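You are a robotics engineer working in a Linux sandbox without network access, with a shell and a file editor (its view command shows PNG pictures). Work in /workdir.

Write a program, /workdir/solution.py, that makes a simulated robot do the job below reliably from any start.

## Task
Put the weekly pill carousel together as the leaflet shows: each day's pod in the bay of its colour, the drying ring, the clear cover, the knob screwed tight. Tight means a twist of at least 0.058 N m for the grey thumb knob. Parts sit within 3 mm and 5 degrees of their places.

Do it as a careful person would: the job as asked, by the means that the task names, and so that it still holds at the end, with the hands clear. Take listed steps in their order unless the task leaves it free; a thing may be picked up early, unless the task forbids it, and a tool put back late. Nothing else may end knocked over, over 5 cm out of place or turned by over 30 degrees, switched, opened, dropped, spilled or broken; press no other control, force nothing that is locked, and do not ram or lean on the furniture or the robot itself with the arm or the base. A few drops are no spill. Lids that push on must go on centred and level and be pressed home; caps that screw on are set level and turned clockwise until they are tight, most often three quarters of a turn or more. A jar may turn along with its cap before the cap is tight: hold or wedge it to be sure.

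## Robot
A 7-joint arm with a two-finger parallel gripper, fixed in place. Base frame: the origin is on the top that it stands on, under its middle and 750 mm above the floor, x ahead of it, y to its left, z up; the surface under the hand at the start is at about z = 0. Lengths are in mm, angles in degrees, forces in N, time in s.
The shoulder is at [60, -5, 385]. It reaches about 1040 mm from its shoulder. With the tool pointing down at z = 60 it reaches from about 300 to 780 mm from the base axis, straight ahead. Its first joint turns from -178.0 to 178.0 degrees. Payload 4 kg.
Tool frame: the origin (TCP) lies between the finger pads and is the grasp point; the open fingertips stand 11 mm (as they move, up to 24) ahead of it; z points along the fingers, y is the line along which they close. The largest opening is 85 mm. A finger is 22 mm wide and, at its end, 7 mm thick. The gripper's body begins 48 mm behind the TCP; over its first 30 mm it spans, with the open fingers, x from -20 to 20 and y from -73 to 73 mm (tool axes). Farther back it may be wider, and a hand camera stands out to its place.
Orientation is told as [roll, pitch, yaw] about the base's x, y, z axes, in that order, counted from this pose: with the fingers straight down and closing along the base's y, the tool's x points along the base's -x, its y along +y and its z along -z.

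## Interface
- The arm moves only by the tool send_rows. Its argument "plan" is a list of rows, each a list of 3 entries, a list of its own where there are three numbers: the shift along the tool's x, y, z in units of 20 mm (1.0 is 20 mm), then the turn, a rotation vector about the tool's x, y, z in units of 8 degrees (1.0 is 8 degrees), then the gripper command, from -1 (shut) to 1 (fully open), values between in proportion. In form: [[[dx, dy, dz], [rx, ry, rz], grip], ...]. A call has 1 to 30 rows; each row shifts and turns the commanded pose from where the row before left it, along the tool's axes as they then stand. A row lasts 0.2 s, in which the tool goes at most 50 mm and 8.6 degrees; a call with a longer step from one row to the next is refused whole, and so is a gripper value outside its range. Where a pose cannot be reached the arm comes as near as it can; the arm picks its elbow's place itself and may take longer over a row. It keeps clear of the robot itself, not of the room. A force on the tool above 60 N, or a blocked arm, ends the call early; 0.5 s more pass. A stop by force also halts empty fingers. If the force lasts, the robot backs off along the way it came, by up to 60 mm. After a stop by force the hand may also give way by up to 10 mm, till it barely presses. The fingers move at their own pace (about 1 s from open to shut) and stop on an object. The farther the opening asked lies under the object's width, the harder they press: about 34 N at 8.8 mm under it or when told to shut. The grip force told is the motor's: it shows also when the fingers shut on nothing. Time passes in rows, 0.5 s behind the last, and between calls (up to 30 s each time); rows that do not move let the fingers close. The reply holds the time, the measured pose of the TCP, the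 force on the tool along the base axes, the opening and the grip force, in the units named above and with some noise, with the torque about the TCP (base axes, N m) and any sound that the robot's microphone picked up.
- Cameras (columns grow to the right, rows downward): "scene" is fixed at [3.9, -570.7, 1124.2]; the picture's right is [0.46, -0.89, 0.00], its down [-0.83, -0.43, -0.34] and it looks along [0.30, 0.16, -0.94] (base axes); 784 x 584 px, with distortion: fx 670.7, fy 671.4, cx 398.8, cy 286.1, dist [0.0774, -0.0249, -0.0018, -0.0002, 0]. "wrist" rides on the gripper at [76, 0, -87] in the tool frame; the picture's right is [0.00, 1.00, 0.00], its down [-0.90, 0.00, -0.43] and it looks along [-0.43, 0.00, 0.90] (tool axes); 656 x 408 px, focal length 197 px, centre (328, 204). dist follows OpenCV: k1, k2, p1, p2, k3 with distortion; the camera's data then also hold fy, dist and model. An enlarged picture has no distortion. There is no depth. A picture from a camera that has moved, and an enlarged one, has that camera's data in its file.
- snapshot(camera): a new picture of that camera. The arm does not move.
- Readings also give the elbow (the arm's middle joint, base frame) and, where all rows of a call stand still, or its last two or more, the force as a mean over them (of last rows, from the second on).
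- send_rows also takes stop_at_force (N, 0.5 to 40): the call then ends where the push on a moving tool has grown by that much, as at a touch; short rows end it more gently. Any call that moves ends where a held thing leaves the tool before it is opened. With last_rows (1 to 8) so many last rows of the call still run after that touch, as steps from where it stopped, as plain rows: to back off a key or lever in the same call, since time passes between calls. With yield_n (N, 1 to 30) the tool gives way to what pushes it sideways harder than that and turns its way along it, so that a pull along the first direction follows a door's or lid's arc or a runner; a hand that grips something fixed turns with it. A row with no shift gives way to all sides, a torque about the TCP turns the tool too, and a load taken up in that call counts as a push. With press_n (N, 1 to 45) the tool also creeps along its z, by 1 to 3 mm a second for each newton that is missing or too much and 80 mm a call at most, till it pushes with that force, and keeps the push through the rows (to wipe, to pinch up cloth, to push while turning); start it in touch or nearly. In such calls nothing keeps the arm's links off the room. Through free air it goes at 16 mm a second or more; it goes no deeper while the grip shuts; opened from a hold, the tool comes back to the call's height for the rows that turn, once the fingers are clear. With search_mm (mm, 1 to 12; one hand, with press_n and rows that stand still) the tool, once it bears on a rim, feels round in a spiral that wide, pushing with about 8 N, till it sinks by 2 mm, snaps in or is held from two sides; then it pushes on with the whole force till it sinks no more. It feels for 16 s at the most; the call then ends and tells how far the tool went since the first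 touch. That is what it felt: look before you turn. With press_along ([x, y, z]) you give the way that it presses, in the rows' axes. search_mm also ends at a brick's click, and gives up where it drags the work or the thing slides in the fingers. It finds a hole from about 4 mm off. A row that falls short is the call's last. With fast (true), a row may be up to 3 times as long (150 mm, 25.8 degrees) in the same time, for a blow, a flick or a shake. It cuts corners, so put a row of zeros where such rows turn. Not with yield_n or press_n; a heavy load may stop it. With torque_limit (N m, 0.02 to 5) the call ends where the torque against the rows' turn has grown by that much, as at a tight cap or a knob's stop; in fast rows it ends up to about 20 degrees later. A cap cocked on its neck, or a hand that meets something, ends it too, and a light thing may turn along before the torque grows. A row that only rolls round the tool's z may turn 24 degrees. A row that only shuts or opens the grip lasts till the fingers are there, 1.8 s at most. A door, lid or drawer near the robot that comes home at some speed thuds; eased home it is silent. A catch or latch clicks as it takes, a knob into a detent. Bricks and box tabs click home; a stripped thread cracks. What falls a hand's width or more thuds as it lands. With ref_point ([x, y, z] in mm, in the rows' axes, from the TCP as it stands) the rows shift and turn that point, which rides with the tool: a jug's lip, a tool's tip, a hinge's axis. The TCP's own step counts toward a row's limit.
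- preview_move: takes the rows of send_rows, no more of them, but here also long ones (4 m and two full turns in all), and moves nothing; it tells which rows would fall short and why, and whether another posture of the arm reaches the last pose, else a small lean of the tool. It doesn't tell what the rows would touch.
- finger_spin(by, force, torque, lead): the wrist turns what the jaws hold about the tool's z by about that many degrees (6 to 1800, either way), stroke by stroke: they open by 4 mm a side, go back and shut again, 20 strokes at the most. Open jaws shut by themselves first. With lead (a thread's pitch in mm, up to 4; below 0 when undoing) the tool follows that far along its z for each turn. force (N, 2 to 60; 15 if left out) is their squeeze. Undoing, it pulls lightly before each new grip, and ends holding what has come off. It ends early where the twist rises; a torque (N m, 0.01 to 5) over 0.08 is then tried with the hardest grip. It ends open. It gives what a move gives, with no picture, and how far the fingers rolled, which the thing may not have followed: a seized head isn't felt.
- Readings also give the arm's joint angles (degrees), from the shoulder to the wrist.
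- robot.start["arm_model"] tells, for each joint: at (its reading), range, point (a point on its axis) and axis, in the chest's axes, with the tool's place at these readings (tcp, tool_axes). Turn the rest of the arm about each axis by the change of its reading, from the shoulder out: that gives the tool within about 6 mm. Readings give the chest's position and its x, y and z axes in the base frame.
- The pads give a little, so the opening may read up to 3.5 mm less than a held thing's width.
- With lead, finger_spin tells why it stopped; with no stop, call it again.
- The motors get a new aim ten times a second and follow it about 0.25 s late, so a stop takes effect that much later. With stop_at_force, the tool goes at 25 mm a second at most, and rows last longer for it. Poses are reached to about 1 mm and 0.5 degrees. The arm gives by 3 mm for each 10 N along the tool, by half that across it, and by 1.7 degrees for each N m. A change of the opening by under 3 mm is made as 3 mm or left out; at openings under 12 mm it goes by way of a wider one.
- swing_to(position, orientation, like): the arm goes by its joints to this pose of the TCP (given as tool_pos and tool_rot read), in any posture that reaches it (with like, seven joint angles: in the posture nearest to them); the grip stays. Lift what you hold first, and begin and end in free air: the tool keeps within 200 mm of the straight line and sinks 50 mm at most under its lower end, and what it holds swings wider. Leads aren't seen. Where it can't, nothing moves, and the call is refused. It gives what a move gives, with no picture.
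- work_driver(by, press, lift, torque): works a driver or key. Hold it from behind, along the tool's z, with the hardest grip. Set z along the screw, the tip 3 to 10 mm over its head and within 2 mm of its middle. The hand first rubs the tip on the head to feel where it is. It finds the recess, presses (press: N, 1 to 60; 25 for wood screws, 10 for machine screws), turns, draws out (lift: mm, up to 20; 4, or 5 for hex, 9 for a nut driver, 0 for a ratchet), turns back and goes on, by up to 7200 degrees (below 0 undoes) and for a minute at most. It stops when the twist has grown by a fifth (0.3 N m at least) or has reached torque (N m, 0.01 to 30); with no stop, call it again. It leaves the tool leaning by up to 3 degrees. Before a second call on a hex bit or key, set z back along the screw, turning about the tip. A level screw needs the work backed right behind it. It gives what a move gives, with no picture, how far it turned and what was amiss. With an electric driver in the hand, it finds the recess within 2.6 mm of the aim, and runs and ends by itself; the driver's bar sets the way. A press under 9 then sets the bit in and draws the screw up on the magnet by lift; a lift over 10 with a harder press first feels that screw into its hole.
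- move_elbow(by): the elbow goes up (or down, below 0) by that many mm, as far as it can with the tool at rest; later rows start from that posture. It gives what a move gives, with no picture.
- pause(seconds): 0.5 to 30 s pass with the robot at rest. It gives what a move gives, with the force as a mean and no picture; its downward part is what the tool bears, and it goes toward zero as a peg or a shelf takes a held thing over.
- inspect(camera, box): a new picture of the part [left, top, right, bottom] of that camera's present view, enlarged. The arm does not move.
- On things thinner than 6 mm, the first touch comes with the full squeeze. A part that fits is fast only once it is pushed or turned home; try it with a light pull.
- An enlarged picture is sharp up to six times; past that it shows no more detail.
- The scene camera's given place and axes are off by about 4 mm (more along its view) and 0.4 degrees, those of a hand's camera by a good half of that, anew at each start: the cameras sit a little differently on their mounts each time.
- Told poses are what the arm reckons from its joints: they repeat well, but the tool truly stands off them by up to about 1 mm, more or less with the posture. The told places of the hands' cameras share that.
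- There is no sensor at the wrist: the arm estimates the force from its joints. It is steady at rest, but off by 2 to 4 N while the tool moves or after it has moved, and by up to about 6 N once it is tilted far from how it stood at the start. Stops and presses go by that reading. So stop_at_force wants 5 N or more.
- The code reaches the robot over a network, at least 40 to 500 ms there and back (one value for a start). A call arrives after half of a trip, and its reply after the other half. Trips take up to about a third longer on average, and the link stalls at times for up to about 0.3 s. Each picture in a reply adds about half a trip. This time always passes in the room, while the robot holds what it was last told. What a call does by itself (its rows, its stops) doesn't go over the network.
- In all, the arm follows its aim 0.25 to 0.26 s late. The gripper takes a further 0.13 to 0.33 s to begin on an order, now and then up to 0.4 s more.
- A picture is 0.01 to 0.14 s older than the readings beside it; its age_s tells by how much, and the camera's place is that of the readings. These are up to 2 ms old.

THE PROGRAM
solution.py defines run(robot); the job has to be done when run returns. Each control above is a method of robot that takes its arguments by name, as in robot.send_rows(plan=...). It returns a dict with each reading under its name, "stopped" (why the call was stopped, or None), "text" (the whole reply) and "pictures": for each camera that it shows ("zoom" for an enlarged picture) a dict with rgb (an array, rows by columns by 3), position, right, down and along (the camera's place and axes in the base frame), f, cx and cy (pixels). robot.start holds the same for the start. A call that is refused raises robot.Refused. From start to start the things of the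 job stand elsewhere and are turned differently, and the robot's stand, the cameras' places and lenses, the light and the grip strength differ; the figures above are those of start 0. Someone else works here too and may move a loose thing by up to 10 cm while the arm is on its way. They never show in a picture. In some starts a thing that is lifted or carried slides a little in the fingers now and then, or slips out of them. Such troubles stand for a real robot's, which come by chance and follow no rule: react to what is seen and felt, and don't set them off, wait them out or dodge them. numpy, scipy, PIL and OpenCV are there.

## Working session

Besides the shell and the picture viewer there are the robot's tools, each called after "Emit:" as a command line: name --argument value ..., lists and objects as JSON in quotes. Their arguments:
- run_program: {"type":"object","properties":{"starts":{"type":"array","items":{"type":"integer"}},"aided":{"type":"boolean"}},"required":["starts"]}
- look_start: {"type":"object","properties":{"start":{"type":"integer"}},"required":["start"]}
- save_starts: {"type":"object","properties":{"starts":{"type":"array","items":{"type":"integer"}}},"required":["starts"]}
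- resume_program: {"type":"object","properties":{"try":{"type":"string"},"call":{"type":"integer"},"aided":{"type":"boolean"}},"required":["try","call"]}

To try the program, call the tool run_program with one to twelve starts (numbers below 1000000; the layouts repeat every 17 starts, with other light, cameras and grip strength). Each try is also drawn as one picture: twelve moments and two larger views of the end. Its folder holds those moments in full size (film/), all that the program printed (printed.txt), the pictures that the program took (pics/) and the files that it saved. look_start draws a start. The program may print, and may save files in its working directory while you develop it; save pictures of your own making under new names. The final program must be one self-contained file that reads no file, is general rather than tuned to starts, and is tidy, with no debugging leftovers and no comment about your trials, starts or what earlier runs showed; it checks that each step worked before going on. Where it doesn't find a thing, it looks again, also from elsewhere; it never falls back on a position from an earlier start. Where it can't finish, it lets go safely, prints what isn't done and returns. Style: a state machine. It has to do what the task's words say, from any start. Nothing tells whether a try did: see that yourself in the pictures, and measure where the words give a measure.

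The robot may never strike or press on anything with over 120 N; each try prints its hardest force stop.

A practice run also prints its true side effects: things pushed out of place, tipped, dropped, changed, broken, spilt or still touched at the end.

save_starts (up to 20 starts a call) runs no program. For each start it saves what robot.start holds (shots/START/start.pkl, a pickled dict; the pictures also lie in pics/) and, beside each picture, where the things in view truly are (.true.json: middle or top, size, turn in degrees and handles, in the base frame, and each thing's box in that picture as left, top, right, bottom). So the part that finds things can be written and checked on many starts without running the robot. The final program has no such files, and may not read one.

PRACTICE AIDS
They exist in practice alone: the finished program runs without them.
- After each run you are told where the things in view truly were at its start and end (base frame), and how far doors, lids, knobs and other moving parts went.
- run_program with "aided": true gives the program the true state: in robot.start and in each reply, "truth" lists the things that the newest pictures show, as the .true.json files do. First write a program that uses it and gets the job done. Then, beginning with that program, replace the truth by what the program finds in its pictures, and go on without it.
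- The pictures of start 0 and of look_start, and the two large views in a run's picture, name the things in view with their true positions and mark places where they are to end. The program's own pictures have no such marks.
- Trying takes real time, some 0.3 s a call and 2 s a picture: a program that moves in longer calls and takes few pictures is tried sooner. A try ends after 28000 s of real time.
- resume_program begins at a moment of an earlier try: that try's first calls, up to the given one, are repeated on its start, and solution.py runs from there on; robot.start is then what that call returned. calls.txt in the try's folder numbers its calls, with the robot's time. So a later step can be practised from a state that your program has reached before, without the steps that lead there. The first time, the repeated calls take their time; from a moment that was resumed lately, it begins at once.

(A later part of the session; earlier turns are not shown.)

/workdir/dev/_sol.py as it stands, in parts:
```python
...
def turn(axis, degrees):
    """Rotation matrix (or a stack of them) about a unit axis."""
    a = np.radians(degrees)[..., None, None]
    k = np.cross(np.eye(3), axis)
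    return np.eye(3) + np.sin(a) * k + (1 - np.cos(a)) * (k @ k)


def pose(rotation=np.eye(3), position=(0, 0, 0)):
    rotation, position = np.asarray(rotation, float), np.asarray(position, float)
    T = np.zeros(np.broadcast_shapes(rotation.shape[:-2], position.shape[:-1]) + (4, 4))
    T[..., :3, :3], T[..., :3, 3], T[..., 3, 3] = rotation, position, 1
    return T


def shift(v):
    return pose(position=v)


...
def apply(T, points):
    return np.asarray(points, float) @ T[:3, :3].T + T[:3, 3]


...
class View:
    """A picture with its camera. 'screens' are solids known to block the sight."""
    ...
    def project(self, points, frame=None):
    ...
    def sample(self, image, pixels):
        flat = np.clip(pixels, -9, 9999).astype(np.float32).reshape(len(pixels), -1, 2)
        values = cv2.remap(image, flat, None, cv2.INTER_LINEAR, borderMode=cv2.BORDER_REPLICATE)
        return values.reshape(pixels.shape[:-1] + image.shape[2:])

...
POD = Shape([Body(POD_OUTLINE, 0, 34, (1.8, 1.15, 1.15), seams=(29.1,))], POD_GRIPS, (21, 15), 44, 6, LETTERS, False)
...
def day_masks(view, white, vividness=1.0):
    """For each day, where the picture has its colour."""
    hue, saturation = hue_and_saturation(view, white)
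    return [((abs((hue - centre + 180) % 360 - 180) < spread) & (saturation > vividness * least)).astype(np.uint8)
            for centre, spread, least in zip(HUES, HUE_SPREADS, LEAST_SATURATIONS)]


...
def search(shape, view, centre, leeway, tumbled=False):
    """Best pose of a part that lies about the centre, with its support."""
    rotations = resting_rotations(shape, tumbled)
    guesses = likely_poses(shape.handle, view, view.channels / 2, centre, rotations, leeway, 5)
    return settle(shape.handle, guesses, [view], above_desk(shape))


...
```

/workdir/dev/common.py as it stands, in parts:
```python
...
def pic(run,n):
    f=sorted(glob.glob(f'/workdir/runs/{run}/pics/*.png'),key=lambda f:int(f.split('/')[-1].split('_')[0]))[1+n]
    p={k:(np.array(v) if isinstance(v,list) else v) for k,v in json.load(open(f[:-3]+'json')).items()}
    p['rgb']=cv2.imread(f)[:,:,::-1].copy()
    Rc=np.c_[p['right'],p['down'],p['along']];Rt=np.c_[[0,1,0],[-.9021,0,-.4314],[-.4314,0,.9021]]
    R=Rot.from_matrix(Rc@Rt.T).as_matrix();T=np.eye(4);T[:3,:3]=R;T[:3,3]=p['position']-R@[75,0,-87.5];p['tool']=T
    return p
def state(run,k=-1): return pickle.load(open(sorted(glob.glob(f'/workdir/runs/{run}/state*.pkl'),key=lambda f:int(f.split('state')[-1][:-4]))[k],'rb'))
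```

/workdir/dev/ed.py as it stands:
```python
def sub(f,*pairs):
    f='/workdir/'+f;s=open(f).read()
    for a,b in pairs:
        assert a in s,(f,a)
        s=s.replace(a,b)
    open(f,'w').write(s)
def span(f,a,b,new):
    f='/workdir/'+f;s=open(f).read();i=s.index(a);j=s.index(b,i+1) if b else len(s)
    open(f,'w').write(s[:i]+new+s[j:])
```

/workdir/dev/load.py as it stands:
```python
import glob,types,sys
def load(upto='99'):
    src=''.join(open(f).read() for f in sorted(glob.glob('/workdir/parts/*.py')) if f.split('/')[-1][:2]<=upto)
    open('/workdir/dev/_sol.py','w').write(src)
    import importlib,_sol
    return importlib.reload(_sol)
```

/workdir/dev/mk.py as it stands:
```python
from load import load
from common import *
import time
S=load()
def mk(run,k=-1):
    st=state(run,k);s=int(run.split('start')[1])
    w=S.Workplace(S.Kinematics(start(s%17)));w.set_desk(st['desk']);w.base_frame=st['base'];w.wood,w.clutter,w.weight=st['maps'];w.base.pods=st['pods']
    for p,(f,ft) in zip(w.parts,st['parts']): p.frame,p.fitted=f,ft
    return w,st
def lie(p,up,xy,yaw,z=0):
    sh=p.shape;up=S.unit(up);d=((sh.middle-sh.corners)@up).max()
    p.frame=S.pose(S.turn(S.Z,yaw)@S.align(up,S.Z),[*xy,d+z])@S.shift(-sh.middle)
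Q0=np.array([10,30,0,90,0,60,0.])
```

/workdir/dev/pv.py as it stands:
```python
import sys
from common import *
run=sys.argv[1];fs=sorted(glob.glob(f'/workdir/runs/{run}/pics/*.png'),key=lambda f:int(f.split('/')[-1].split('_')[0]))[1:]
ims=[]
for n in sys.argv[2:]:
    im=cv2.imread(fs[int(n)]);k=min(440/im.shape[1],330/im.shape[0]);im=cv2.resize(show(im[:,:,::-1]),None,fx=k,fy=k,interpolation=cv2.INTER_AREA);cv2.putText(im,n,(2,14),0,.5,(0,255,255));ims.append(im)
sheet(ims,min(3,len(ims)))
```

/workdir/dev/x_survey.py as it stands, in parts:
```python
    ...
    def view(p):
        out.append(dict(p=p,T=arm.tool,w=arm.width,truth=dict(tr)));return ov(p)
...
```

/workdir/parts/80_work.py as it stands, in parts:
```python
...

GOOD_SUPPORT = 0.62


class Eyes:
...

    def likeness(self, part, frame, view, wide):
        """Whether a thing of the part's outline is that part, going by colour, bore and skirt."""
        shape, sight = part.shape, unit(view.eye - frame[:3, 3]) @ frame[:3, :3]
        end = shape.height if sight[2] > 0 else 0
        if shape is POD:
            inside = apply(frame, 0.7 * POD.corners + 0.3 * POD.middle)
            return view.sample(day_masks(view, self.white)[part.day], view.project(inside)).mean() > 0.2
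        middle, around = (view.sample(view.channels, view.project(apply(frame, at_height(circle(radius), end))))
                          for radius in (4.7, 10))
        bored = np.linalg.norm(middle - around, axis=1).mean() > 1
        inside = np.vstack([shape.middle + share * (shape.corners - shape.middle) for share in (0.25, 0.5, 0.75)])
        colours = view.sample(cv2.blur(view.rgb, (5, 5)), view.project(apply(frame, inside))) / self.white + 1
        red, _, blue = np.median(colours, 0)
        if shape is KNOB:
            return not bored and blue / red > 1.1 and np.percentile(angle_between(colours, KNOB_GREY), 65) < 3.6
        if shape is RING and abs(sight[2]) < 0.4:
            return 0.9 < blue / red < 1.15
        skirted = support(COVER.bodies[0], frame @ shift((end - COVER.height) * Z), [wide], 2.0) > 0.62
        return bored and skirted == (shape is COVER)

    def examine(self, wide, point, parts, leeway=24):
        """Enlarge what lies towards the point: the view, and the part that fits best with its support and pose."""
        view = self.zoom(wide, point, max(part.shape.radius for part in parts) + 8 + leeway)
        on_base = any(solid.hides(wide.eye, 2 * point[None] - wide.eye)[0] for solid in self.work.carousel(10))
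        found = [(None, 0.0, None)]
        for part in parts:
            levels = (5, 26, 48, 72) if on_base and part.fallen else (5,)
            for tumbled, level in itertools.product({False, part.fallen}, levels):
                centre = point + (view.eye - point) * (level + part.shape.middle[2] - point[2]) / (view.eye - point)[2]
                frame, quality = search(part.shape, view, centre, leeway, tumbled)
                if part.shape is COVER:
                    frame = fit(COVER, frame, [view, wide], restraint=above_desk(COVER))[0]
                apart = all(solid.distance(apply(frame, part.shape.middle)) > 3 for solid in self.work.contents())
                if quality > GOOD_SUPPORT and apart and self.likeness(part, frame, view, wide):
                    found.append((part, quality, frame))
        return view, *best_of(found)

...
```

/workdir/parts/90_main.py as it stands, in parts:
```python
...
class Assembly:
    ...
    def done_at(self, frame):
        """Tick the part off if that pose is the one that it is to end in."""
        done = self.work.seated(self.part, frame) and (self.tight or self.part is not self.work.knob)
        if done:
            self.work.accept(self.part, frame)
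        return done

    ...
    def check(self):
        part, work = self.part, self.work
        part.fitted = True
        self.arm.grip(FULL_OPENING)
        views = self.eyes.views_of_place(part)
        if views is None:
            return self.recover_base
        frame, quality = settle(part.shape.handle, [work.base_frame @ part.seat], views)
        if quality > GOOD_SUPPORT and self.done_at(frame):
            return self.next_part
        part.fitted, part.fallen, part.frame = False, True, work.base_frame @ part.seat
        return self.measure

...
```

```bash
cd /workdir; cat parts/40_view.py parts/60_find.py
```

```text
# ----------------------------------------------------------------------------
# Pictures
# ----------------------------------------------------------------------------

class View:
    """A picture with its camera. 'screens' are solids known to block the sight."""

    CHANNELS = np.array([[0.33, 0.33, 0.33], [0.7, -0.7, 0], [0.4, 0.4, -0.8]], np.float32)

    def __init__(self, picture, mount=np.eye(4), screens=()):
        axes = np.column_stack([picture["right"], picture["down"], picture["along"]])
        self.told = pose(Rotation.from_matrix(axes).as_matrix(), picture["position"])
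        self.frame = self.told @ mount
        self.focal = np.array([picture["f"], picture.get("fy", picture["f"])])
        self.centre = np.array([picture["cx"], picture["cy"]]) - 0.5
        self.distortion = picture.get("dist")
        self.screens = list(screens)
        self.rgb = np.ascontiguousarray(picture["rgb"], np.uint8)
        self.size = np.array(self.rgb.shape[1::-1])
        self.channels = cv2.GaussianBlur(np.sqrt(self.rgb.astype(np.float32) + 12) @ self.CHANNELS.T, (0, 0), 0.9)

    @property
    def eye(self):
        return self.frame[:3, 3]

    def project(self, points, frame=None):
        frame = self.frame if frame is None else frame
        local = (np.asarray(points, float) - frame[:3, 3]) @ frame[:3, :3]
        xy = local[..., :2] / np.maximum(local[..., 2:], 1e-3)
        if self.distortion is not None:
            k1, k2, p1, p2, k3 = self.distortion
            x, y = np.clip(xy[..., :1], -3, 3), np.clip(xy[..., 1:], -3, 3)
            r = np.minimum(x * x + y * y, 2.5)
            xy = xy * (1 + r * (k1 + r * (k2 + r * k3))) + np.concatenate(
                [2 * p1 * x * y + p2 * (r + 2 * x * x), p1 * (r + 2 * y * y) + 2 * p2 * x * y], -1)
        return xy * self.focal + self.centre

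    def scale(self, points):
        """Pixels per mm at the points."""
        return self.focal[0] / np.maximum((np.asarray(points) - self.eye) @ self.frame[:3, 2], 1.0)

    def sees(self, points, screens=()):
        pixels = self.project(points)
        seen = ((pixels > 3) & (pixels < self.size - 4)).all(-1)
        for solid in [*self.screens, *screens]:
            if seen.any():
                seen[seen] = ~solid.hides(self.eye, points[seen])
        return seen

    def sample(self, image, pixels):
        flat = np.clip(pixels, -9, 9999).astype(np.float32).reshape(len(pixels), -1, 2)
        values = cv2.remap(image, flat, None, cv2.INTER_LINEAR, borderMode=cv2.BORDER_REPLICATE)
        return values.reshape(pixels.shape[:-1] + image.shape[2:])

    def lines(self, points, tangents):
        """Pixels and unit normals of short edges in space."""
        pixels = self.project(points)
        return pixels, unit(self.project(points + 0.1 * tangents) - pixels)[..., ::-1] * [1, -1]

    def nearest_edges(self, pixels, normals, reach):
        """Offset along each normal to the likeliest edge within reach (pixels), and its strength."""
        steps = np.arange(-np.ceil(reach) - 2, np.ceil(reach) + 2.1)
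        sideways = np.array([-3, -1.5, 0, 1.5, 3])[:, None] * (normals[:, None, None, ::-1] * [1, -1])
        across = pixels[:, None] + steps[:, None] * normals[:, None]
        profile = self.sample(self.channels, across[:, :, None] + sideways).mean(2)
        slope = np.linalg.norm(profile[:, 2:] - profile[:, :-2], axis=2) / 2
        before, here, after = slope[:, :-2], slope[:, 1:-1], slope[:, 2:]
        steps = steps[2:-2]
        merit = np.sqrt(here) * np.exp(-0.5 * (steps / reach) ** 2) * ((here >= before) & (here >= after))
        best = np.arange(len(pixels)), merit.argmax(1)
        bend = np.minimum(before[best] - 2 * here[best] + after[best], -1e-6)
        offset = steps[best[1]] + np.clip(0.5 * (before[best] - after[best]) / bend, -1, 1)
        return offset, np.where(merit[best] > 0, here[best], 0)


# ----------------------------------------------------------------------------
# Finding the desk, the base and the parts
# ----------------------------------------------------------------------------

def plane_grid(x0, x1, y0, y1, step, z=0.0):
    x, y = np.meshgrid(np.arange(x0, x1, step), np.arange(y0, y1, step))
    return np.stack([x, y, np.full(x.shape, z)], -1).astype(float)


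def within(outline, points, border=0.0):
    """Which points lie in a rectangle, grown by the border."""
    return ((points[..., :2] > outline[0] - border) & (points[..., :2] < outline[2] + border)).all(-1)


class Desk:
    """The edges by which the workplace is recognised."""

    middle = np.r_[DESK.mean(0), 0]

    def __init__(self):
        self.lines = joined([dotted(at_height(DESK, 0)[[3, 0, 1, 2]], 20, closed=False),
                             dotted(at_height(MAT, 0), 15),
                             dotted(at_height(ORGANISER, 0)[:2], 10, closed=False),
                             dotted(at_height(ORGANISER, ORGANISER_HEIGHT)[[2, 3, 0]], 10, closed=False)])
        self.screens = [Prism(pose(), ORGANISER, 0, ORGANISER_HEIGHT, -3), leaflet(pose()), shelf(pose())]

    def edges(self, eye):
        points, tangents = self.lines
        shown = ~np.any([solid.hides(eye, points) for solid in self.screens], axis=0)
        return points[shown], tangents[shown]


def guess_desk(views, count):
    """The likeliest poses of the desk, going by its dark mat alone."""
    cell = 15.0
    ground = plane_grid(-1500, 1800, -1700, 1700, cell)
    darkness, looks = np.zeros((2, *ground.shape[:2]))
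    for view in views:
        seen = view.sees(ground) & (unit(view.eye - ground)[..., 2] > 0.35)
        colour = view.sample(cv2.blur(view.rgb, (3, 3)), view.project(ground)) + 1.0
        light = colour.max(2)
        seen &= light - colour.min(2) < 0.33 * np.maximum(light, 60)
        darkness += seen * np.tanh(5 * np.log(0.52 * np.percentile(view.rgb.max(2), 80) / light))
        looks += seen
    darkness = np.float32(darkness / np.maximum(looks, 2))
    patch = plane_grid(-840, 841, -840, 841, cell)
    guesses = []
    for yaw in np.arange(0.0, 360.0, 3.0):
        local = patch @ turn(Z, yaw) + Desk.middle
        expected = np.where(within(MAT, local), 1.5, -1.0 * within(DESK, local) - 0.5 * within(MAT, local, 120))
        expected[within(rectangle(-150, 600, -120, 210), local)] = 0
        score = cv2.matchTemplate(darkness, np.float32(expected), cv2.TM_CCORR)
        spot = np.unravel_index(score.argmax(), score.shape)
        guesses.append((score[spot], pose(turn(Z, yaw), ground[spot] - patch[0, 0]) @ shift(-Desk.middle)))
    scores = np.array([score for score, _ in guesses])
    return [guesses[i][1] for i in np.argsort(-scores) if scores[i] == np.roll(scores, 3 - i)[:7].max()][:count]


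def find_desk(views, scene):
    """Pose of the desk and the share of its edges that the wrist's views and the scene camera bear out."""
    model, flat = Desk(), (200, 200, 0.01, 0.001, 0.001, 20)

    def refined(guess):
        return fit(model, guess, views, flat, (60, 45, 30, 20, 12, 8))[0]

    def hits(frame):
        apparent = fit(model, frame, [scene], (4, 4, 4, 0.2, 0.2, 0.2), (25, 12, 8))[0]
        return np.r_[confirmed(model, frame, views, 7.0), confirmed(model, apparent, [scene], 5.0)]

    guesses = guess_desk(views + [scene], 3) + guess_desk([scene], 2) + guess_desk(views, 2)
    rough = distinct(map(refined, guesses))
    fine = distinct(refined(frame @ shift(step * X)) for frame in rough for step in range(-320, 321, 80))
    best = max(fine, key=lambda frame: np.where(hits(frame), 1, -1.5).sum())
    return best, hits(best).sum() / max(len(hits(best)), 200)


DAYS = ("Monday", "Tuesday", "Wednesday", "Thursday", "Friday", "Saturday", "Sunday")
HUES = np.array([358, 27, 53, 112, 176, 220, 280])
HUE_SPREADS = np.array([16, 13, 14, 30, 21, 20, 30])
LEAST_SATURATIONS = np.array([0.5, 0.66, 0.6, 0.4, 0.45, 0.56, 0.4])
KNOB_GREY = np.array([1.0, 1.08, 1.22])


def hue_and_saturation(view, white):
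    balanced = cv2.GaussianBlur(view.rgb.astype(np.float32) / np.float32(white), (0, 0), 0.8)
    hue, _, value = cv2.split(cv2.cvtColor(balanced, cv2.COLOR_RGB2HSV))
    return hue, (value - balanced.min(2)) / np.maximum(value, 32)


def day_masks(view, white, vividness=1.0):
    """For each day, where the picture has its colour."""
    hue, saturation = hue_and_saturation(view, white)
    return [((abs((hue - centre + 180) % 360 - 180) < spread) & (saturation > vividness * least)).astype(np.uint8)
            for centre, spread, least in zip(HUES, HUE_SPREADS, LEAST_SATURATIONS)]


def wood_mask(view, white):
    hue, saturation = hue_and_saturation(view, white)
    return ((abs(hue - 36) < 14) & (saturation > 0.33) & (saturation < 0.68)).astype(np.float32)


def spot_base(view, desk, base, masks):
    """The rough pose of a wheel of the seven colours, and how well the picture shows it (0 to 1)."""
    cell = 4.0
    ground = apply(desk, plane_grid(*DESK[[0, 2]].T.ravel(), cell))
    colours = []
    for day, mask in enumerate(masks):
        points = ground + (base.FLOOR + POD.height * (day in base.pods)) * Z
        colours.append(cv2.blur(view.sample(np.float32(mask), view.project(points)) * view.sees(points), (11, 11)))
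    best = (desk, 0.0)
    for yaw in np.arange(0.0, 360.0, 4.0):
        offsets = np.rint(52 / cell * compass(yaw + base.BAY_STEP * np.arange(7))).astype(int)
        score = np.mean([np.roll(colour, (-dy, -dx), (0, 1)) for colour, (dx, dy, _) in zip(colours, offsets)], 0)
        spot = np.unravel_index(score.argmax(), score.shape)
        best = best_of([best, (pose(desk[:3, :3] @ turn(Z, yaw), ground[spot]), score[spot])])
    return best


def spot_parts(view, desk, masks):
    """Rough places of likely parts: (day, point) for a coloured blob, (None, point) for a small disc."""
    cell = 2.0
    plane = apply(desk, plane_grid(*DESK[[0, 2]].T.ravel(), cell, 25.0))
    pixels = view.project(plane)
    seen = view.sees(plane[::2, ::2]) & (unit(view.eye - plane[::2, ::2])[..., 2] > 0.55)
    seen = cv2.resize(np.uint8(seen), plane.shape[1::-1], interpolation=cv2.INTER_NEAREST)
    inner = cv2.erode(seen, np.ones((15, 15), np.uint8)) > 0
    spots, coloured = [], np.zeros(seen.shape, np.float32)
    for day, mask in enumerate(masks):
        flat = cv2.morphologyEx(view.sample(mask, pixels) * seen, cv2.MORPH_CLOSE, np.ones((5, 5), np.uint8))
        coloured += flat
        _, _, stats, centres = cv2.connectedComponentsWithStats(flat)
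        for area, (column, row) in zip(stats[1:, 4] * cell ** 2, np.rint(centres[1:]).astype(int)):
            if area > 600 and inner[row, column]:
                spots.append((day, plane[row, column]))
    maps = edge_maps(view.sample(view.channels, pixels) / 2)
    angles = np.arange(24) * 15.0
    score = np.max([np.mean([np.roll(maps[k % 12], (-dy, -dx), (0, 1))
                             for k, (dx, dy, _) in enumerate(np.rint(radius / cell * compass(angles)).astype(int))], 0)
                    for radius in (14.5, 16.5, 18.5)], 0)
    score *= inner & (cv2.blur(coloured, (11, 11)) < 0.3)
    peaks = np.argwhere((score > 0.5) & (score == cv2.dilate(score, np.ones((15, 15), np.uint8))))
    return spots + [(None, plane[tuple(peak)]) for peak in sorted(peaks, key=lambda p: -score[tuple(p)])[:8]]


def resting_rotations(shape, tumbled):
    """Rotations in which a part may lie, its two ends taken as alike: leaning a little or, if tumbled, anyhow."""
    leans = [(0, 360), (14, 60), (27, 30), (42, 24), (58, 20), (74, 18), (90, 15)]
    leans = leans[:7 if tumbled and shape is not COVER else 3 if shape.round else 2]
    tilts = [turn(compass(way), lean) for lean, step in leans for way in np.arange(0.0, 360.0, step)]
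    yaws = np.arange(0.0, 360.0, 360 if shape.round else 15 if tumbled else 10)
    return [turn(Z, yaw) @ tilt for tilt in tilts for yaw in yaws]


def above_desk(shape):
    """A restraint for fit(): no part sinks into the desk."""
    return lambda frame: [min(0, frame[2, 3], apply(frame, shape.handle.rings[0])[:, 2].min()) / 0.5]


def right_way_up(shape, frame, views):
    """The pose or its upside-down twin, whichever has the mark on the end where the pictures show it."""
    if shape.mark is None:
        return frame
    facing = [unit(view.eye - apply(frame, shape.middle)) @ frame[:3, 2] for view in views]
    view, sees_top = views[np.abs(facing).argmax()], max(facing, key=abs) > 0
    points, tangents = shape.mark.line
    pixels, normals = view.lines(apply(frame, points + sees_top * shape.height * Z), tangents @ frame[:3, :3].T)
    reach = shape.mark.reach * view.scale(frame[:3, 3])
    offsets, strength = view.nearest_edges(pixels, normals, reach)
    marked = np.percentile(strength * (abs(offsets) < reach), 60) > 3.5 * EDGE_STRENGTH
    return frame if marked == (sees_top == shape.mark.on_top) else frame @ shape.flip


def search(shape, view, centre, leeway, tumbled=False):
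    """Best pose of a part that lies about the centre, with its support."""
    rotations = resting_rotations(shape, tumbled)
    guesses = likely_poses(shape.handle, view, view.channels / 2, centre, rotations, leeway, 5)
    return settle(shape.handle, guesses, [view], above_desk(shape))
```

```bash
cd /workdir; python3 - <<'E'
import glob,re,collections
d=collections.defaultdict(list)
for f in sorted(glob.glob('runs/02[1-6]*/log.txt')):
    st=''
    for l in open(f):
        if l.startswith('['): st=l
        m=re.search(r'seated (\w+) .* q([\d.]+)/(\d+)',l)
        if m and '] check' in st and m[3]!='0':
            k='pod' if 'pod' in st else st.split('check')[1].split(' w')[0]
            d[k,m[1]].append(float(m[2]))
for k,v in d.items(): v=sorted(v);print(k,len(v),v[:14],v[len(v)//2])
E
sed -n 236,258p runs/026_start3014/log.txt | cut -c1-200; cd dev; python3 pv.py 026_start3014 211 214
```

```text
('pod', 'True') 314 [0.71, 0.74, 0.76, 0.76, 0.77, 0.77, 0.78, 0.79, 0.79, 0.79, 0.8, 0.8, 0.8, 0.8] 0.88
(' the drying ring', 'True') 43 [0.92, 0.92, 0.93, 0.93, 0.93, 0.93, 0.93, 0.93, 0.93, 0.93, 0.93, 0.93, 0.93, 0.93] 0.94
(' the cover', 'True') 41 [0.75, 0.88, 0.91, 0.92, 0.92, 0.92, 0.92, 0.93, 0.93, 0.93, 0.93, 0.93, 0.93, 0.93] 0.94
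(' the knob', 'True') 42 [0.74, 0.76, 0.91, 0.91, 0.92, 0.92, 0.92, 0.92, 0.92, 0.92, 0.93, 0.93, 0.93, 0.93] 0.95
('pod', 'False') 2 [0.71, 0.73] 0.73
(' the knob', 'False') 2 [0.93, 0.94] 0.94
(' the drying ring', 'False') 1 [0.67] 0.67
[498s cpu81 #365] carry the drying ring w31.6 f17.7
    in_hand True c[492.6 182.3  63. ] yaw-1 tilt0.2 ERR[ 0.6 -0.7  1. ] tyaw-104.0 ttilt0 hold[-0.7  0.3 33.4] 0.5 q0.98/1 pic208
    #368 swing_to {'position': [498.5105643098561, 344.8568660829301, 148.42800219666466]} pos[503.6, 268.0, 115.4] F[-1.5, 1.3, 0.2] M[0.15, -0.2, -0.15] w28.9 STOP the held thing left the tool; the 
    TRAVEL FAILED to [498.5 344.9 148.4] [37.7 49.  -0.  81.2 -0.7 49.7 62.7]
[500s cpu81 #368] lost the drying ring w28.9 f0.0
[502s cpu81 #369] check the drying ring w28.6 f0.0
    base (array([498.9, 344.6,   0.8]), 10.5) q0.98/2 pic210 true[499.0, 345.0]10.0
    base (array([498.9, 343.6,   0.3]), 10.4) q0.93/2 pic213 true[499.0, 345.0]10.0
    seated False [-0.3 -0.5 -0.5] [ 0.1  5.8 -3.1] q0.67/1 pic214 [510.0, 247.0, 12.0] 0
[509s cpu83 #378] measure the drying ring w84.7 f0.1
    examine [511.  245.3  25. ] -> the drying ring c[510.5 246.5  12.6] yaw0 tilt0.1 ERR[ 0.5 -0.5  0.6] tyaw-124.0 ttilt0 0.92 q0.94/5 pic216
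    examine [500.8 309.3  25. ] -> None 0.00 q0.75/11 pic217
    examine [456.8 315.2  25. ] -> None 0.00 q0.83/11 pic218
    examine [540.7 371.4  25. ] -> None 0.00 q0.72/11 pic219
    examine [444.7 357.2  25. ] -> None 0.00 q0.75/11 pic220
    examine [510.5 246.5  12.6] -> the drying ring c[510.4 246.5  12.5] yaw1 tilt0.1 ERR[ 0.4 -0.5  0.5] tyaw-124.0 ttilt0 0.92 q0.92/2 pic221
    examine [512.7 347.3  25. ] -> the drying ring c[504.2 359.5  31.8] yaw48 tilt90.4 ERR[ -5.8 112.5  19.8] tyaw-124.0 ttilt0 0.70 q0.75/11 pic223
    examine [510.4 246.5  12.5] -> the drying ring c[510.4 247.   12.9] yaw0 tilt0.1 ERR[ 0.4 -0.   0.9] tyaw-124.0 ttilt0 0.93 q0.93/2 pic224
    measure True c[510.5 246.6  12.7] yaw-1 tilt0.1 ERR[ 0.5 -0.4  0.7] tyaw-124.0 ttilt0 q0.93/1 pic224
[526s cpu97 #391] approach the drying ring w84.7 f0.1
    confirm True q0.92/1 pic226
    hold w32.0 asmTrue tilt0 open54.0 cost3 q[29. 51. -0. 93.  0. 37. 76.]
[536s cpu98 #395] grasp the drying ring w54.1 f0.1
```

View /workdir/v/a.png

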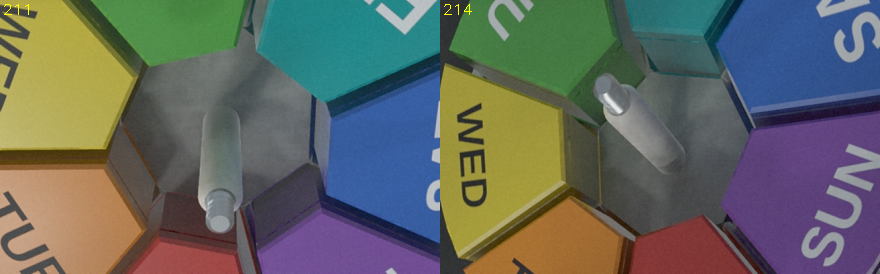

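```bash
cd /workdir; cat parts/50_shapes.py
```

```text
# ----------------------------------------------------------------------------
# The carousel's parts; each frame lies in the middle of the underside, z up
# ----------------------------------------------------------------------------

def dotted(corners, spacing, closed=True):
    """Points along a polygon, clear of its corners, and the direction at each."""
    corners = np.asarray(corners, float)
    points, tangents = [], []
    for a, b in list(zip(corners, np.roll(corners, -1, 0)))[:None if closed else -1]:
        count = max(1, round(np.linalg.norm(b - a) / spacing))
        points.append(a + (np.arange(count)[:, None] + 0.5) / count * (b - a))
        tangents.append(np.tile(unit(b - a), (count, 1)))
    return np.vstack(points), np.vstack(tangents)


def joined(edge_sets):
    return tuple(np.concatenate(column) for column in zip(*edge_sets))


class Body:
    """An upright convex piece with bevelled ends, perhaps with a bore and with seams round it.

    bevels: the size of the lower one, and the height and the width of the upper one.
    """

    def __init__(self, outline, z0, z1, bevels=(0.0, 0.0, 0.0), bore=0.0, seams=()):
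        self.outline, self.z0, self.z1, self.bore = outline, z0, z1, bore
        self.middle = (z0 + z1) / 2 * Z
        points, self.tangents = dotted(at_height(outline, 0), 3.5)
        normals = np.cross(self.tangents, Z)
        under, over, inset = bevels
        levels = [(under, z0), (0, z0 + under), *((0, z) for z in seams), (0, z1 - over), (inset, z1)]
        slopes = [(0, -1), (1, -1), *[(1, 0)] * (len(seams) + 1), (1, 1), (0, 1)]
        self.rings = np.stack([points - inset * normals + z * Z for inset, z in levels])
        self.faces = np.stack([out * normals + up * Z for out, up in slopes])
        self.sides = (np.roll(outline, -1, 0) - outline)[:, ::-1] * [1, -1]
        self.mouth = dotted(at_height(circle(bore, 32), 0), 9)

    def edges(self, eye, creases=True):
        """Points and directions of the contour, the creases and the bore's mouth as seen from the eye."""
        sight = eye - self.rings
        below, above = (self.faces[:-1] * sight).sum(2) > 0, (self.faces[1:] * sight).sum(2) > 0
        shown = below != above
        first = 0 if eye[2] < self.z0 else 2
        shown[first:] |= below[first:] & above[first:] & creases
        found = [(self.rings[shown], self.tangents[shown.nonzero()[1]])]
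        facing = (self.sides * (eye[:2] - self.outline)).sum(1) > 0
        for corner in self.outline[facing != np.roll(facing, 1)]:
            length = (self.z1 - self.z0) * np.linalg.norm(unit(eye - [*corner, self.z1])[:2])
            heights = np.linspace(self.z0, self.z1, int(length / 2.5) + 1)[1:-1, None]
            found.append((np.r_[corner, 0] + heights * Z, np.tile(Z, (len(heights), 1))))
        end = self.z1 if eye[2] > self.z1 else self.z0
        if self.bore and abs(unit(eye - end * Z)[2]) > 0.25:
            found.append((self.mouth[0] + end * Z, self.mouth[1]))
        return joined(found)

    def solid(self, frame, margin=0.0):
        coarse = self.outline[::max(1, len(self.outline) // 24)]
        return Prism(frame, coarse, self.z0, self.z1, margin)


@dataclass(eq=False)
class Mark:
    """What tells one end of a part from the other: edges within reach (mm) of a line on that end."""

    line: tuple
    reach: float
    on_top: bool


@dataclass(eq=False)
class Shape:
    """A kind of part.

    grips: (direction of closing, centre x, centre y, width); the first suits assembly.
    floors: how low the fingers may reach, above the underside.
    hover: the height over its place at which it is lined up.
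    guided: the height over its place from which it slides home by itself.
    """

    bodies: list
    grips: list = ()
    floors: tuple = ()
    hover: float = 0.0
    guided: float = 0.0
    mark: Mark = None
    round: bool = True

    def __post_init__(self):
        self.handle = self.bodies[-1]
        self.height, self.middle = self.handle.z1, self.handle.middle
        self.radius = np.linalg.norm(self.handle.outline, axis=1).max()
        self.flip = pose(turn(X, 180.0), 2 * self.middle)
        self.corners = np.vstack([at_height(body.outline[::4 if self.round else 1], z)
                                  for body in self.bodies for z in (body.z0, body.z1)])

    def edges(self, eye, creases=True):
        return joined(body.edges(eye, creases and body is self.handle) for body in self.bodies)

    def solids(self, frame, margin=0.0):
        return [body.solid(frame, margin) for body in self.bodies]


class Contour:
    """A body or a shape without its creases, which are easily mistaken for each other."""

    def __init__(self, shape):
        self.shape, self.middle = shape, shape.middle

    def edges(self, eye):
        return self.shape.edges(eye, creases=False)


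POD_OUTLINE = np.array([[-23, -10.6], [16.7, -29.7], [21.5, -15.2], [23, 0], [21.5, 15.2], [16.7, 29.7], [-23, 10.6]])
POD_GRIPS = [(0, 0, 0, 46.0), (90, 16.7, 0, 59.4)] + [
    (way * angle, x, way * y, width) for way in (1, -1)
    for angle, x, y, width in ((64.3, 5.1, 5.6, 53.5), (45.4, -3.1, 9.6, 56.6), (34, -3.1, 9.6, 55.5), (9, 0, 0, 47.5))]

LETTERS = Mark(dotted([[9, -12, 0], [9, 12, 0]], 1, closed=False), 5.0, True)
CHAMFER = Mark(dotted(at_height(circle(7.7), 0), 9), 0.7, False)
THREAD = Mark(dotted(at_height(circle(3.4), 0), 9), 1.0, False)

POD = Shape([Body(POD_OUTLINE, 0, 34, (1.8, 1.15, 1.15), seams=(29.1,))], POD_GRIPS, (21, 15), 44, 6, LETTERS, False)
RING = Shape([Body(circle(16.05, 48), 0, 23, (1.0, 1.0, 1.0), 6.1)], [(0, 0, 0, 32.0)], (11, 6), 65, 22, CHAMFER)
HUB = Body(circle(16.05, 48), 29, 45, (0.0, 1.0, 1.0), 5.6)
COVER = Shape([Body(circle(80, 96), 0, 29, (0.0, 1.0, 1.0)), HUB], [(0, 0, 0, 32.0)], (31.5,), 36, 0)
KNOB = Shape([Body(circle(14.9, 48), 0, 17.4, (0.0, 0.0, 0.45))], [(0, 0, 0, 30.0)], (4,), 19, 0, THREAD)
COVERED_BASE = Shape([Body(circle(80, 96), 0, 55, (0.0, 1.0, 1.0)),
                      Body(HUB.outline, 55, 71, (0.0, 1.0, 1.0), HUB.bore)])


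class Base:
    """The carousel's base with the pods that are in; its x axis runs through the middle of Monday's bay."""

    RADIUS, RIM_INSIDE, RIM_TOP = 80.0, 74.9, 26.0
    FLOOR, HUB_TOP, POST_TOP, STUD_TOP = 14.0, 25.0, 70.0, 80.0
    BAY_RADIUS, BAY_STEP = 50.0, -360 / 7
    middle, radius = 20 * Z, RADIUS

    def __init__(self):
        self.wall = Body(circle(self.RADIUS + 0.05, 72), 0, self.RIM_TOP)
        self.post = Body(circle(5, 24), self.HUB_TOP, self.POST_TOP)
        self.stud = Body(circle(3, 24), self.POST_TOP, self.STUD_TOP)
        self.lip = dotted(at_height(circle(self.RIM_INSIDE, 72), self.RIM_TOP), 9)
        arc = 70.9 * compass(np.linspace(-22.2, 22.2, 7))[:, :2]
        self.patch = at_height(np.vstack([[29.2, -9.3], arc, [29.2, 9.3]]), self.FLOOR + 0.15)
        self.patch_edges = dotted(self.patch, 6)
        self.pod_top = dotted(at_height(POD_OUTLINE * 0.98, POD.height - 0.5), 5)
        self.pods = {}

    def bay(self, day):
        return pose(turn(Z, day * self.BAY_STEP))

    def edges(self, eye):
        """The wall's contour, the rim's lip, the empty bays' colour patches and the tops of the pods."""
        found = [self.wall.edges(eye), self.lip]
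        points, tangents = self.patch_edges
        for day in set(range(7)) - set(self.pods):
            R = self.bay(day)[:3, :3]
            sight = eye @ R - points
            x, y, _ = (points + sight * (self.RIM_TOP - self.FLOOR) / sight[:, 2:]).T
            shown = (x > 26) & (np.hypot(x, y) < 73) & (x * np.sin(np.pi / 7) - abs(y) * np.cos(np.pi / 7) > 2.5)
            found.append((points[shown] @ R.T, tangents[shown] @ R.T))
        points, tangents = joined(found)
        for frame in self.pods.values():
            shown = ~POD.handle.solid(frame, 0.7).hides(eye, points)
            points, tangents = points[shown], tangents[shown]
        tops = [(apply(frame, self.pod_top[0]), self.pod_top[1] @ frame[:3, :3].T) for frame in self.pods.values()]
        return joined([(points, tangents)] + tops)

    def solids(self, frame, margin=0.0):
        return [body.solid(frame, margin) for body in (self.wall, self.post, self.stud)]


# ----------------------------------------------------------------------------
# Fitting shapes to pictures
# ----------------------------------------------------------------------------

EDGE_STRENGTH = 0.035


@dataclass
class Match:
    """Edges of a shape paired with edges in one picture."""

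    view: View
    points: np.ndarray
    normals: np.ndarray
    targets: np.ndarray
    strength: np.ndarray
    scale: float

    @classmethod
    def find(cls, shape, frame, view, reach):
        points, tangents = shape.edges(apply(inverse(frame), view.eye))
        seen = view.sees(apply(frame, points))
        if seen.sum() < 6:
            return None
        pixels, normals = view.lines(apply(frame, points[seen]), tangents[seen] @ frame[:3, :3].T)
        scale = np.median(view.scale(apply(frame, points[seen])))
        offsets, strength = view.nearest_edges(pixels, normals, np.clip(reach * scale, 2, 60))
        return cls(view, points[seen], normals, pixels + offsets[:, None] * normals, strength, scale)

    def misses(self, frame, camera=None):
        """How far, in mm, each edge lies from its partner."""
        pixels = self.view.project(apply(frame, self.points), camera)
        return ((self.targets - pixels) * self.normals).sum(1) / self.scale

    def trust(self):
        return np.clip(self.strength / EDGE_STRENGTH - 0.7, 0, 1)


def robust_step(misses, trust, tolerance, restraint, size):
    """One linearised step that makes misses(step) small, outliers aside, and restraint(step) too."""
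    steps = np.vstack([np.zeros(size), 0.01 * np.eye(size)])
    values = np.array([np.r_[misses(s), restraint(s)] for s in steps])
    now, J = values[0], (values[1:] - values[0]).T / 0.01
    step, weights, n = np.zeros(size), np.ones(len(now)), len(trust)
    for width in (2 * tolerance, tolerance, tolerance):
        weights[:n] = trust / (1 + ((now + J @ step)[:n] / width) ** 2) ** 2 / (2 * tolerance) ** 2
        step = -np.linalg.solve(J.T @ (J * weights[:, None]) + 1e-4 * np.eye(size), J.T @ (now * weights))
    return step


def fit(shape, guess, views, slack=(20, 20, 20, 20, 20, 20), reaches=(4, 3, 2, 1.2, 0.8, 0.8), restraint=None):
    """Pose of the shape near the guess, and the share of its edges that the pictures bear out.

    slack: how far it may well be from the guess along and about its own axes.
    restraint: further terms, a function of the pose, that should be about 1 or less.
    """
    to_middle, from_middle = shift(shape.middle), shift(-shape.middle)
    anchor, frame = inverse(guess @ to_middle), guess

    def moved(step):
        return frame @ to_middle @ nudge(step) @ from_middle

    def held_back(step):
        off = anchor @ moved(step) @ to_middle
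        terms = np.r_[off[:3, 3], np.degrees(cv2.Rodrigues(off[:3, :3])[0].ravel())] / slack
        return terms if restraint is None else np.r_[terms, restraint(moved(step))]

    for reach in reaches:
        matches = [m for m in (Match.find(shape, frame, view, reach) for view in views) if m]
        if not matches:
            return guess, 0.0
        frame = moved(robust_step(lambda step: np.concatenate([m.misses(moved(step)) for m in matches]),
                                  np.concatenate([m.trust() for m in matches]), reach / 2.5, held_back, 6))
    return frame, support(shape, frame, views)


def settle(shape, guesses, views, restraint=None):
    """The best fit from any of the guesses, shaken about so that each crease finds its own line."""
    def fitted(start, reaches):
        frame, share = fit(shape, start, views, reaches=reaches, restraint=restraint)
        return frame, (share + support(Contour(shape), frame, views)) / 2

    rough = [fit(Contour(shape), guess, views, (9, 9, 9, 5, 5, 9), (3, 2.5, 1.5), restraint)[0] for guess in guesses]
    best = best_of(fitted(start, (1.5, 1.0, 0.7, 0.7)) for start in distinct(rough, 0.5, 1.0))
    for _ in range(3):
        pivot = pose(views[0].frame[:3, :3], apply(best[0], shape.middle))
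        other = best_of(fitted(pivot @ nudge(step) @ inverse(pivot) @ best[0], (1.0, 0.7, 0.7))
                        for step in 2.5 * np.vstack([np.eye(6)[2:5], -np.eye(6)[2:5]]))
        if other[1] < best[1] + 0.005:
            break
        best = other
    return best


def best_of(entries):
    return max(entries, key=lambda entry: entry[1])


def confirmed(shape, frame, views, tolerance):
    """For each visible edge point of the shape, whether the pictures have an edge there."""
    matches = [m for m in (Match.find(shape, frame, view, 2 * tolerance) for view in views) if m]
    hits = [(abs(m.misses(frame)) < max(tolerance, 0.8 / m.scale)) & (m.strength > EDGE_STRENGTH) for m in matches]
    return np.concatenate([np.zeros(0, bool)] + hits)


def support(shape, frame, views, tolerance=0.45):
    hits = confirmed(shape, frame, views, tolerance)
    return hits.sum() / max(len(hits), 25)


def calibrate(base, sightings):
    """The base's pose and the wrist camera's offset on its mount, from (view, apparent pose) pairs."""
    matches = [Match.find(base, frame, view, 1.0) for view, frame in sightings]
    trust = np.concatenate([m.trust() for m in matches])
    offset, frame = np.zeros(6), sightings[0][1]

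    def misses(step):
        return np.concatenate([m.misses(frame @ nudge(step[6:]), m.view.told @ nudge(offset + step[:6]))
                               for m in matches])

    def held_back(step):
        T = frame @ nudge(step[6:])
        return np.r_[(offset + step[:6]) / [3, 3, 3, 0.25, 0.25, 0.25], T[2, 3] / 0.3, T[:2, 2] / 0.001]

    for tolerance in (5, 2, 1, 0.6, 0.6):
        step = robust_step(misses, trust, tolerance, held_back, 12)
        offset, frame = offset + step[:6], frame @ nudge(step[6:])
    return frame, nudge(offset)


def edge_maps(image, count=12):
    """For each of 'count' directions, how surely an edge runs across it at each pixel (0 to 1)."""
    image = image.reshape(*image.shape[:2], -1)
    gx, gy = (cv2.Sobel(image, cv2.CV_32F, *d, scale=0.125).reshape(image.shape) for d in ((1, 0), (0, 1)))
    xx, yy, xy = (gx * gx).sum(2), (gy * gy).sum(2), (gx * gy).sum(2)
    power = xx + yy + 1e-9
    sureness = power / (power + (1.3 * EDGE_STRENGTH) ** 2)
    return np.stack([sureness * ((c * c * xx + 2 * c * s * xy + s * s * yy) / power) ** 4
                     for c, s, _ in compass(np.arange(count) * 180 / count).astype(np.float32)])


def likely_poses(shape, view, image, centre, rotations, leeway, count):
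    """The best few poses of a shape, its middle within leeway (mm) of the centre, by trying them all."""
    shrink = min(1.0, 0.9 / view.scale(centre))
    small = cv2.resize(image, None, fx=shrink, fy=shrink, interpolation=cv2.INTER_AREA)
    span = int(leeway * shrink * view.scale(centre)) + 1
    maps = np.pad(edge_maps(cv2.GaussianBlur(small, (0, 0), 0.7)), ((0, 0), (span, span), (span, span)))
    windows = np.lib.stride_tricks.sliding_window_view(maps, (2 * span + 1,) * 2, axis=(1, 2))
    ranked = []
    for R in rotations:
        frame = pose(R, centre - R @ shape.middle)
        points, tangents = shape.edges((view.eye - frame[:3, 3]) @ R)
        pixels, normals = view.lines(apply(frame, points), tangents @ R.T)
        u, v = np.clip(np.rint((pixels + 0.5) * shrink - 0.5), 0, np.array(small.shape[1::-1]) - 1).astype(int).T
        score = windows[np.rint(heading(normals) * len(maps) / 180).astype(int) % len(maps), v, u].mean(0)
        row, column = np.unravel_index(score.argmax(), score.shape)
        across = np.array([column - span, row - span, 0]) / shrink / view.scale(centre)
        ranked.append((score.max(), shift(view.frame[:3, :3] @ across) @ frame))
    return [frame for _, frame in sorted(ranked, key=lambda entry: -entry[0])[:count]]
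```

```bash
cd /workdir; sed -n 161,188p runs/026_start3037/log.txt | cut -c1-170; sed -n 136,140p runs/024_start2017/log.txt | cut -c1-170;  sed -n 69,72p runs/024_start2019/log.txt | cut -c1-170; cd dev; python3 pv.py 026_start3037 160 162 164 169
```

```text
[390s cpu67 #262] measure Saturday's pod w85.0 f0.1
    examine [187.6 324.7  25.4] -> Saturday's pod c[189.3 323.7  26.4] yaw-159 tilt0.5 ERR[-0.7 -0.3  0.4] tyaw-159.0 ttilt0 0.87 q0.87/1 pic158
    examine [189.3 323.7  26.4] -> None 0.00 q0.87/1 pic160
    measure False c[189.3 323.7  26.4] yaw-159 tilt0.5 ERR[-0.7 -0.3  0.4] tyaw-159.0 ttilt0 q0.00/0 pic160
[400s cpu69 #269] find_again Saturday's pod w85.0 f0.1
    examine [188.5 322.3  25. ] -> Saturday's pod c[189.4 324.1  26.4] yaw-159 tilt0.4 ERR[-0.6  0.1  0.4] tyaw-159.0 ttilt0 0.80 q0.80/1 pic162
[404s cpu71 #272] measure Saturday's pod w85.0 f0.1
    examine [189.4 324.1  26.4] -> None 0.00 q0.85/1 pic164
    measure False c[189.4 324.1  26.4] yaw-159 tilt0.4 ERR[-0.6  0.1  0.4] tyaw-159.0 ttilt0 q0.00/0 pic164
[409s cpu72 #276] find_again Saturday's pod w85.0 f0.1
    examine [188.5 328.3  25. ] -> Saturday's pod c[189.3 324.4  26.5] yaw-159 tilt0.5 ERR[-0.7  0.4  0.5] tyaw-159.0 ttilt0 0.87 q0.87/1 pic166
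    examine [204.4 272.2  25. ] -> the drying ring c[202.7 284.7  17.2] yaw5 tilt21.7 ERR[ 38.7 511.7  -3.8] tyaw62.0 ttilt0 0.62 q0.67/4 pic167
[413s cpu74 #280] measure Saturday's pod w85.0 f0.0
    examine [189.3 324.4  26.5] -> None 0.00 q0.86/1 pic169
    measure False c[189.3 324.4  26.5] yaw-159 tilt0.5 ERR[-0.7  0.4  0.5] tyaw-159.0 ttilt0 q0.00/0 pic169
[419s cpu75 #284] find_again Saturday's pod w85.0 f0.1
    examine [192.5 328.3  25. ] -> Saturday's pod c[189.9 324.   25.6] yaw-159 tilt2.4 ERR[-0.1 -0.  -0.4] tyaw-159.0 ttilt0 0.85 q0.85/1 pic182
[490s cpu89 #314] measure Saturday's pod w85.0 f0.1
    examine [189.9 324.   25.6] -> None 0.00 q0.86/1 pic184
    measure False c[189.9 324.   25.6] yaw-159 tilt2.4 ERR[-0.1 -0.  -0.4] tyaw-159.0 ttilt0 q0.00/0 pic184
[495s cpu90 #318] find_again Saturday's pod w85.0 f0.1
    examine [190.5 318.3  25. ] -> Saturday's pod c[188.8 324.   26. ] yaw-159 tilt2.7 ERR[-1.2  0.   0. ] tyaw-159.0 ttilt0 0.85 q0.85/1 pic186
[497s cpu91 #321] measure Saturday's pod w85.0 f0.1
    examine [188.8 324.   26. ] -> Saturday's pod c[188.7 324.1  26.5] yaw-159 tilt2.9 ERR[-1.3  0.1  0.5] tyaw-159.0 ttilt0 0.86 q0.86/1 pic188
    examine [188.7 324.1  26.5] -> Saturday's pod c[189.5 323.6  25.9] yaw-159 tilt0.4 ERR[-0.5 -0.4 -0.1] tyaw-159.0 ttilt0 0.91 q0.91/1 pic190
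    measure True c[189.3 323.9  26.8] yaw-159 tilt0.5 ERR[-0.7 -0.1  0.8] tyaw-159.0 ttilt0 q0.83/1 pic190
[506s cpu94 #328] approach Saturday's pod w85.0 f0.0
    confirm True q0.97/1 pic192
[312s cpu55 #227] measure Saturday's pod w84.6 f0.0
    examine [189.1 323.2  26.7] -> None 0.00 q0.84/1 pic136
    measure False c[189.1 323.2  26.7] yaw-159 tilt0.9 ERR[-0.9 -0.8  0.7] tyaw-159.0 ttilt0 q0.00/0 pic136
[317s cpu56 #231] find_again Saturday's pod w84.6 f0.1
    examine [195.2 323.   25. ] -> None 0.00 q0.85/1 pic138
    examine [  66.9 -521.2   17.1] -> Tuesday's pod c[  67.6 -522.5   18.3] yaw19 tilt2.0 ERR[-0.4 -0.5  1.3] tyaw20.0 ttilt0 0.85 q0.85/1 pic71
    examine [  67.6 -522.5   18.3] -> None 0.00 q0.93/1 pic73
    measure False c[  67.6 -522.5   18.3] yaw19 tilt2.0 ERR[-0.4 -0.5  1.3] tyaw20.0 ttilt0 q0.00/0 pic73
[161s cpu36 #118] find_again Tuesday's pod w84.8 f0.1
```

View /workdir/v/a.png

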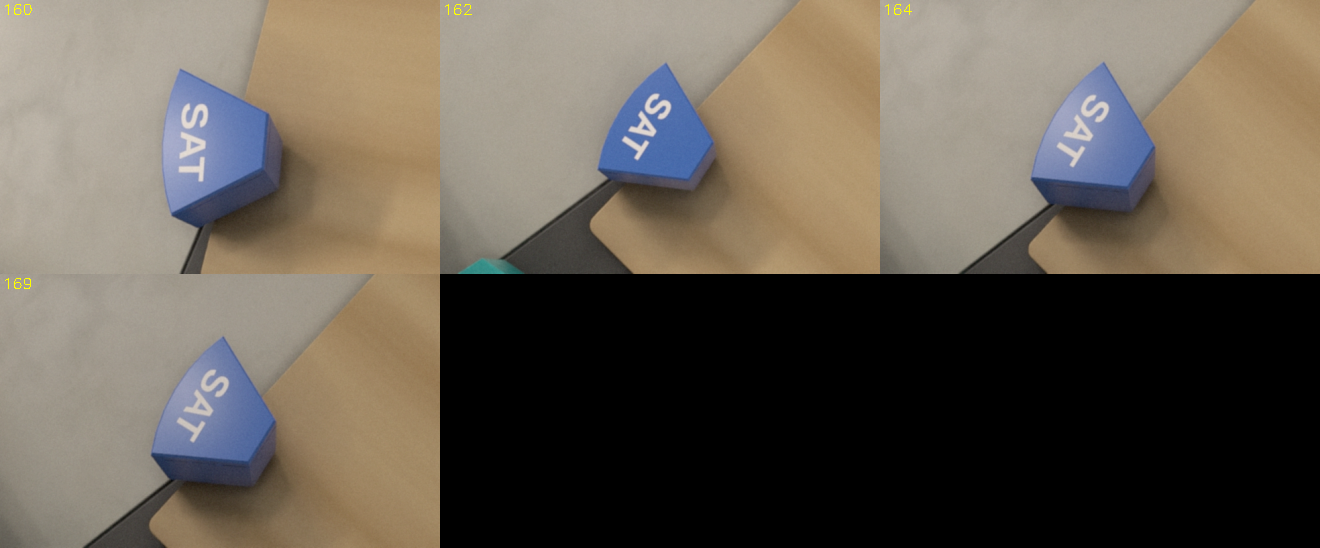

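```bash
cd /workdir/dev; python3 - <<'E'
from ed import *
sub('parts/80_work.py',
("GOOD_SUPPORT = 0.62\n","GOOD_SUPPORT, SURE_SUPPORT = 0.62, 0.8\n"),
('''    def likeness(self, part, frame, view, wide):
        """Whether a thing of the part's outline is that part, going by colour, bore and skirt."""
''','''    def likeness(self, part, frame, quality, view, wide):
        """Whether a thing of the part's outline is that part, going by colour, bore and skirt.

        A pod whose outline is beyond doubt may be pale with sheen.
        """
'''),
("""            return view.sample(day_masks(view, self.white)[part.day], view.project(inside)).mean() > 0.2
""","""            mask = day_masks(view, self.white, 0.65 if quality > SURE_SUPPORT else 1.0)[part.day]
            return view.sample(mask, view.project(inside)).mean() > 0.2
"""),
("self.likeness(part, frame, view, wide)","self.likeness(part, frame, quality, view, wide)"))
sub('parts/90_main.py',
("        if quality > GOOD_SUPPORT and self.done_at(frame):","        if quality > (SURE_SUPPORT if part.fallen else GOOD_SUPPORT) and self.done_at(frame):"))
E
cat > t22.py <<'E'
from mk import *
for run,ns,day,c,yaw in (('026_start3037',(160,164,169,184),5,[189.4,324,26.4],-159),('024_start2017',(136,138),5,[189.4,324,26.4],-159),('024_start2019',(73,),1,[67.6,-522.5,17.3],19)):
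    st=state(run,-1)
    for n in ns:
        v=S.View(pic(run,n),st['mount']);f=S.pose(S.turn(S.Z,float(yaw)),c)@S.shift(-S.POD.middle)
        inside=S.apply(f,0.7*S.POD.corners+0.3*S.POD.middle)
        print(run,n,[[round(v.sample(m,v.project(inside)).mean(),2) for m in S.day_masks(v,st['white'],k)] for k in (1,.65)])
E
python3 t22.py | sed 's/np.float64//g'
```

```text
026_start3037 160 [[(0.0), (0.0), (0.0), (0.0), (0.0), (0.21), (0.0)], [(0.0), (0.0), (0.0), (0.0), (0.0), (0.64), (0.0)]]
026_start3037 164 [[(0.0), (0.0), (0.0), (0.0), (0.0), (0.14), (0.0)], [(0.0), (0.0), (0.0), (0.0), (0.0), (0.64), (0.0)]]
026_start3037 169 [[(0.0), (0.0), (0.0), (0.0), (0.0), (0.21), (0.0)], [(0.0), (0.0), (0.0), (0.0), (0.0), (0.64), (0.0)]]
026_start3037 184 [[(0.0), (0.0), (0.0), (0.0), (0.0), (0.14), (0.0)], [(0.0), (0.0), (0.0), (0.0), (0.0), (0.64), (0.0)]]
024_start2017 136 [[(0.0), (0.0), (0.0), (0.0), (0.0), (0.21), (0.0)], [(0.0), (0.0), (0.0), (0.0), (0.0), (0.71), (0.0)]]
024_start2017 138 [[(0.0), (0.0), (0.0), (0.0), (0.0), (0.14), (0.0)], [(0.0), (0.0), (0.0), (0.0), (0.0), (0.79), (0.0)]]
024_start2019 73 [[(0.0), (0.07), (0.0), (0.0), (0.0), (0.0), (0.0)], [(0.0), (0.93), (0.0), (0.0), (0.0), (0.0), (0.0)]]
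```

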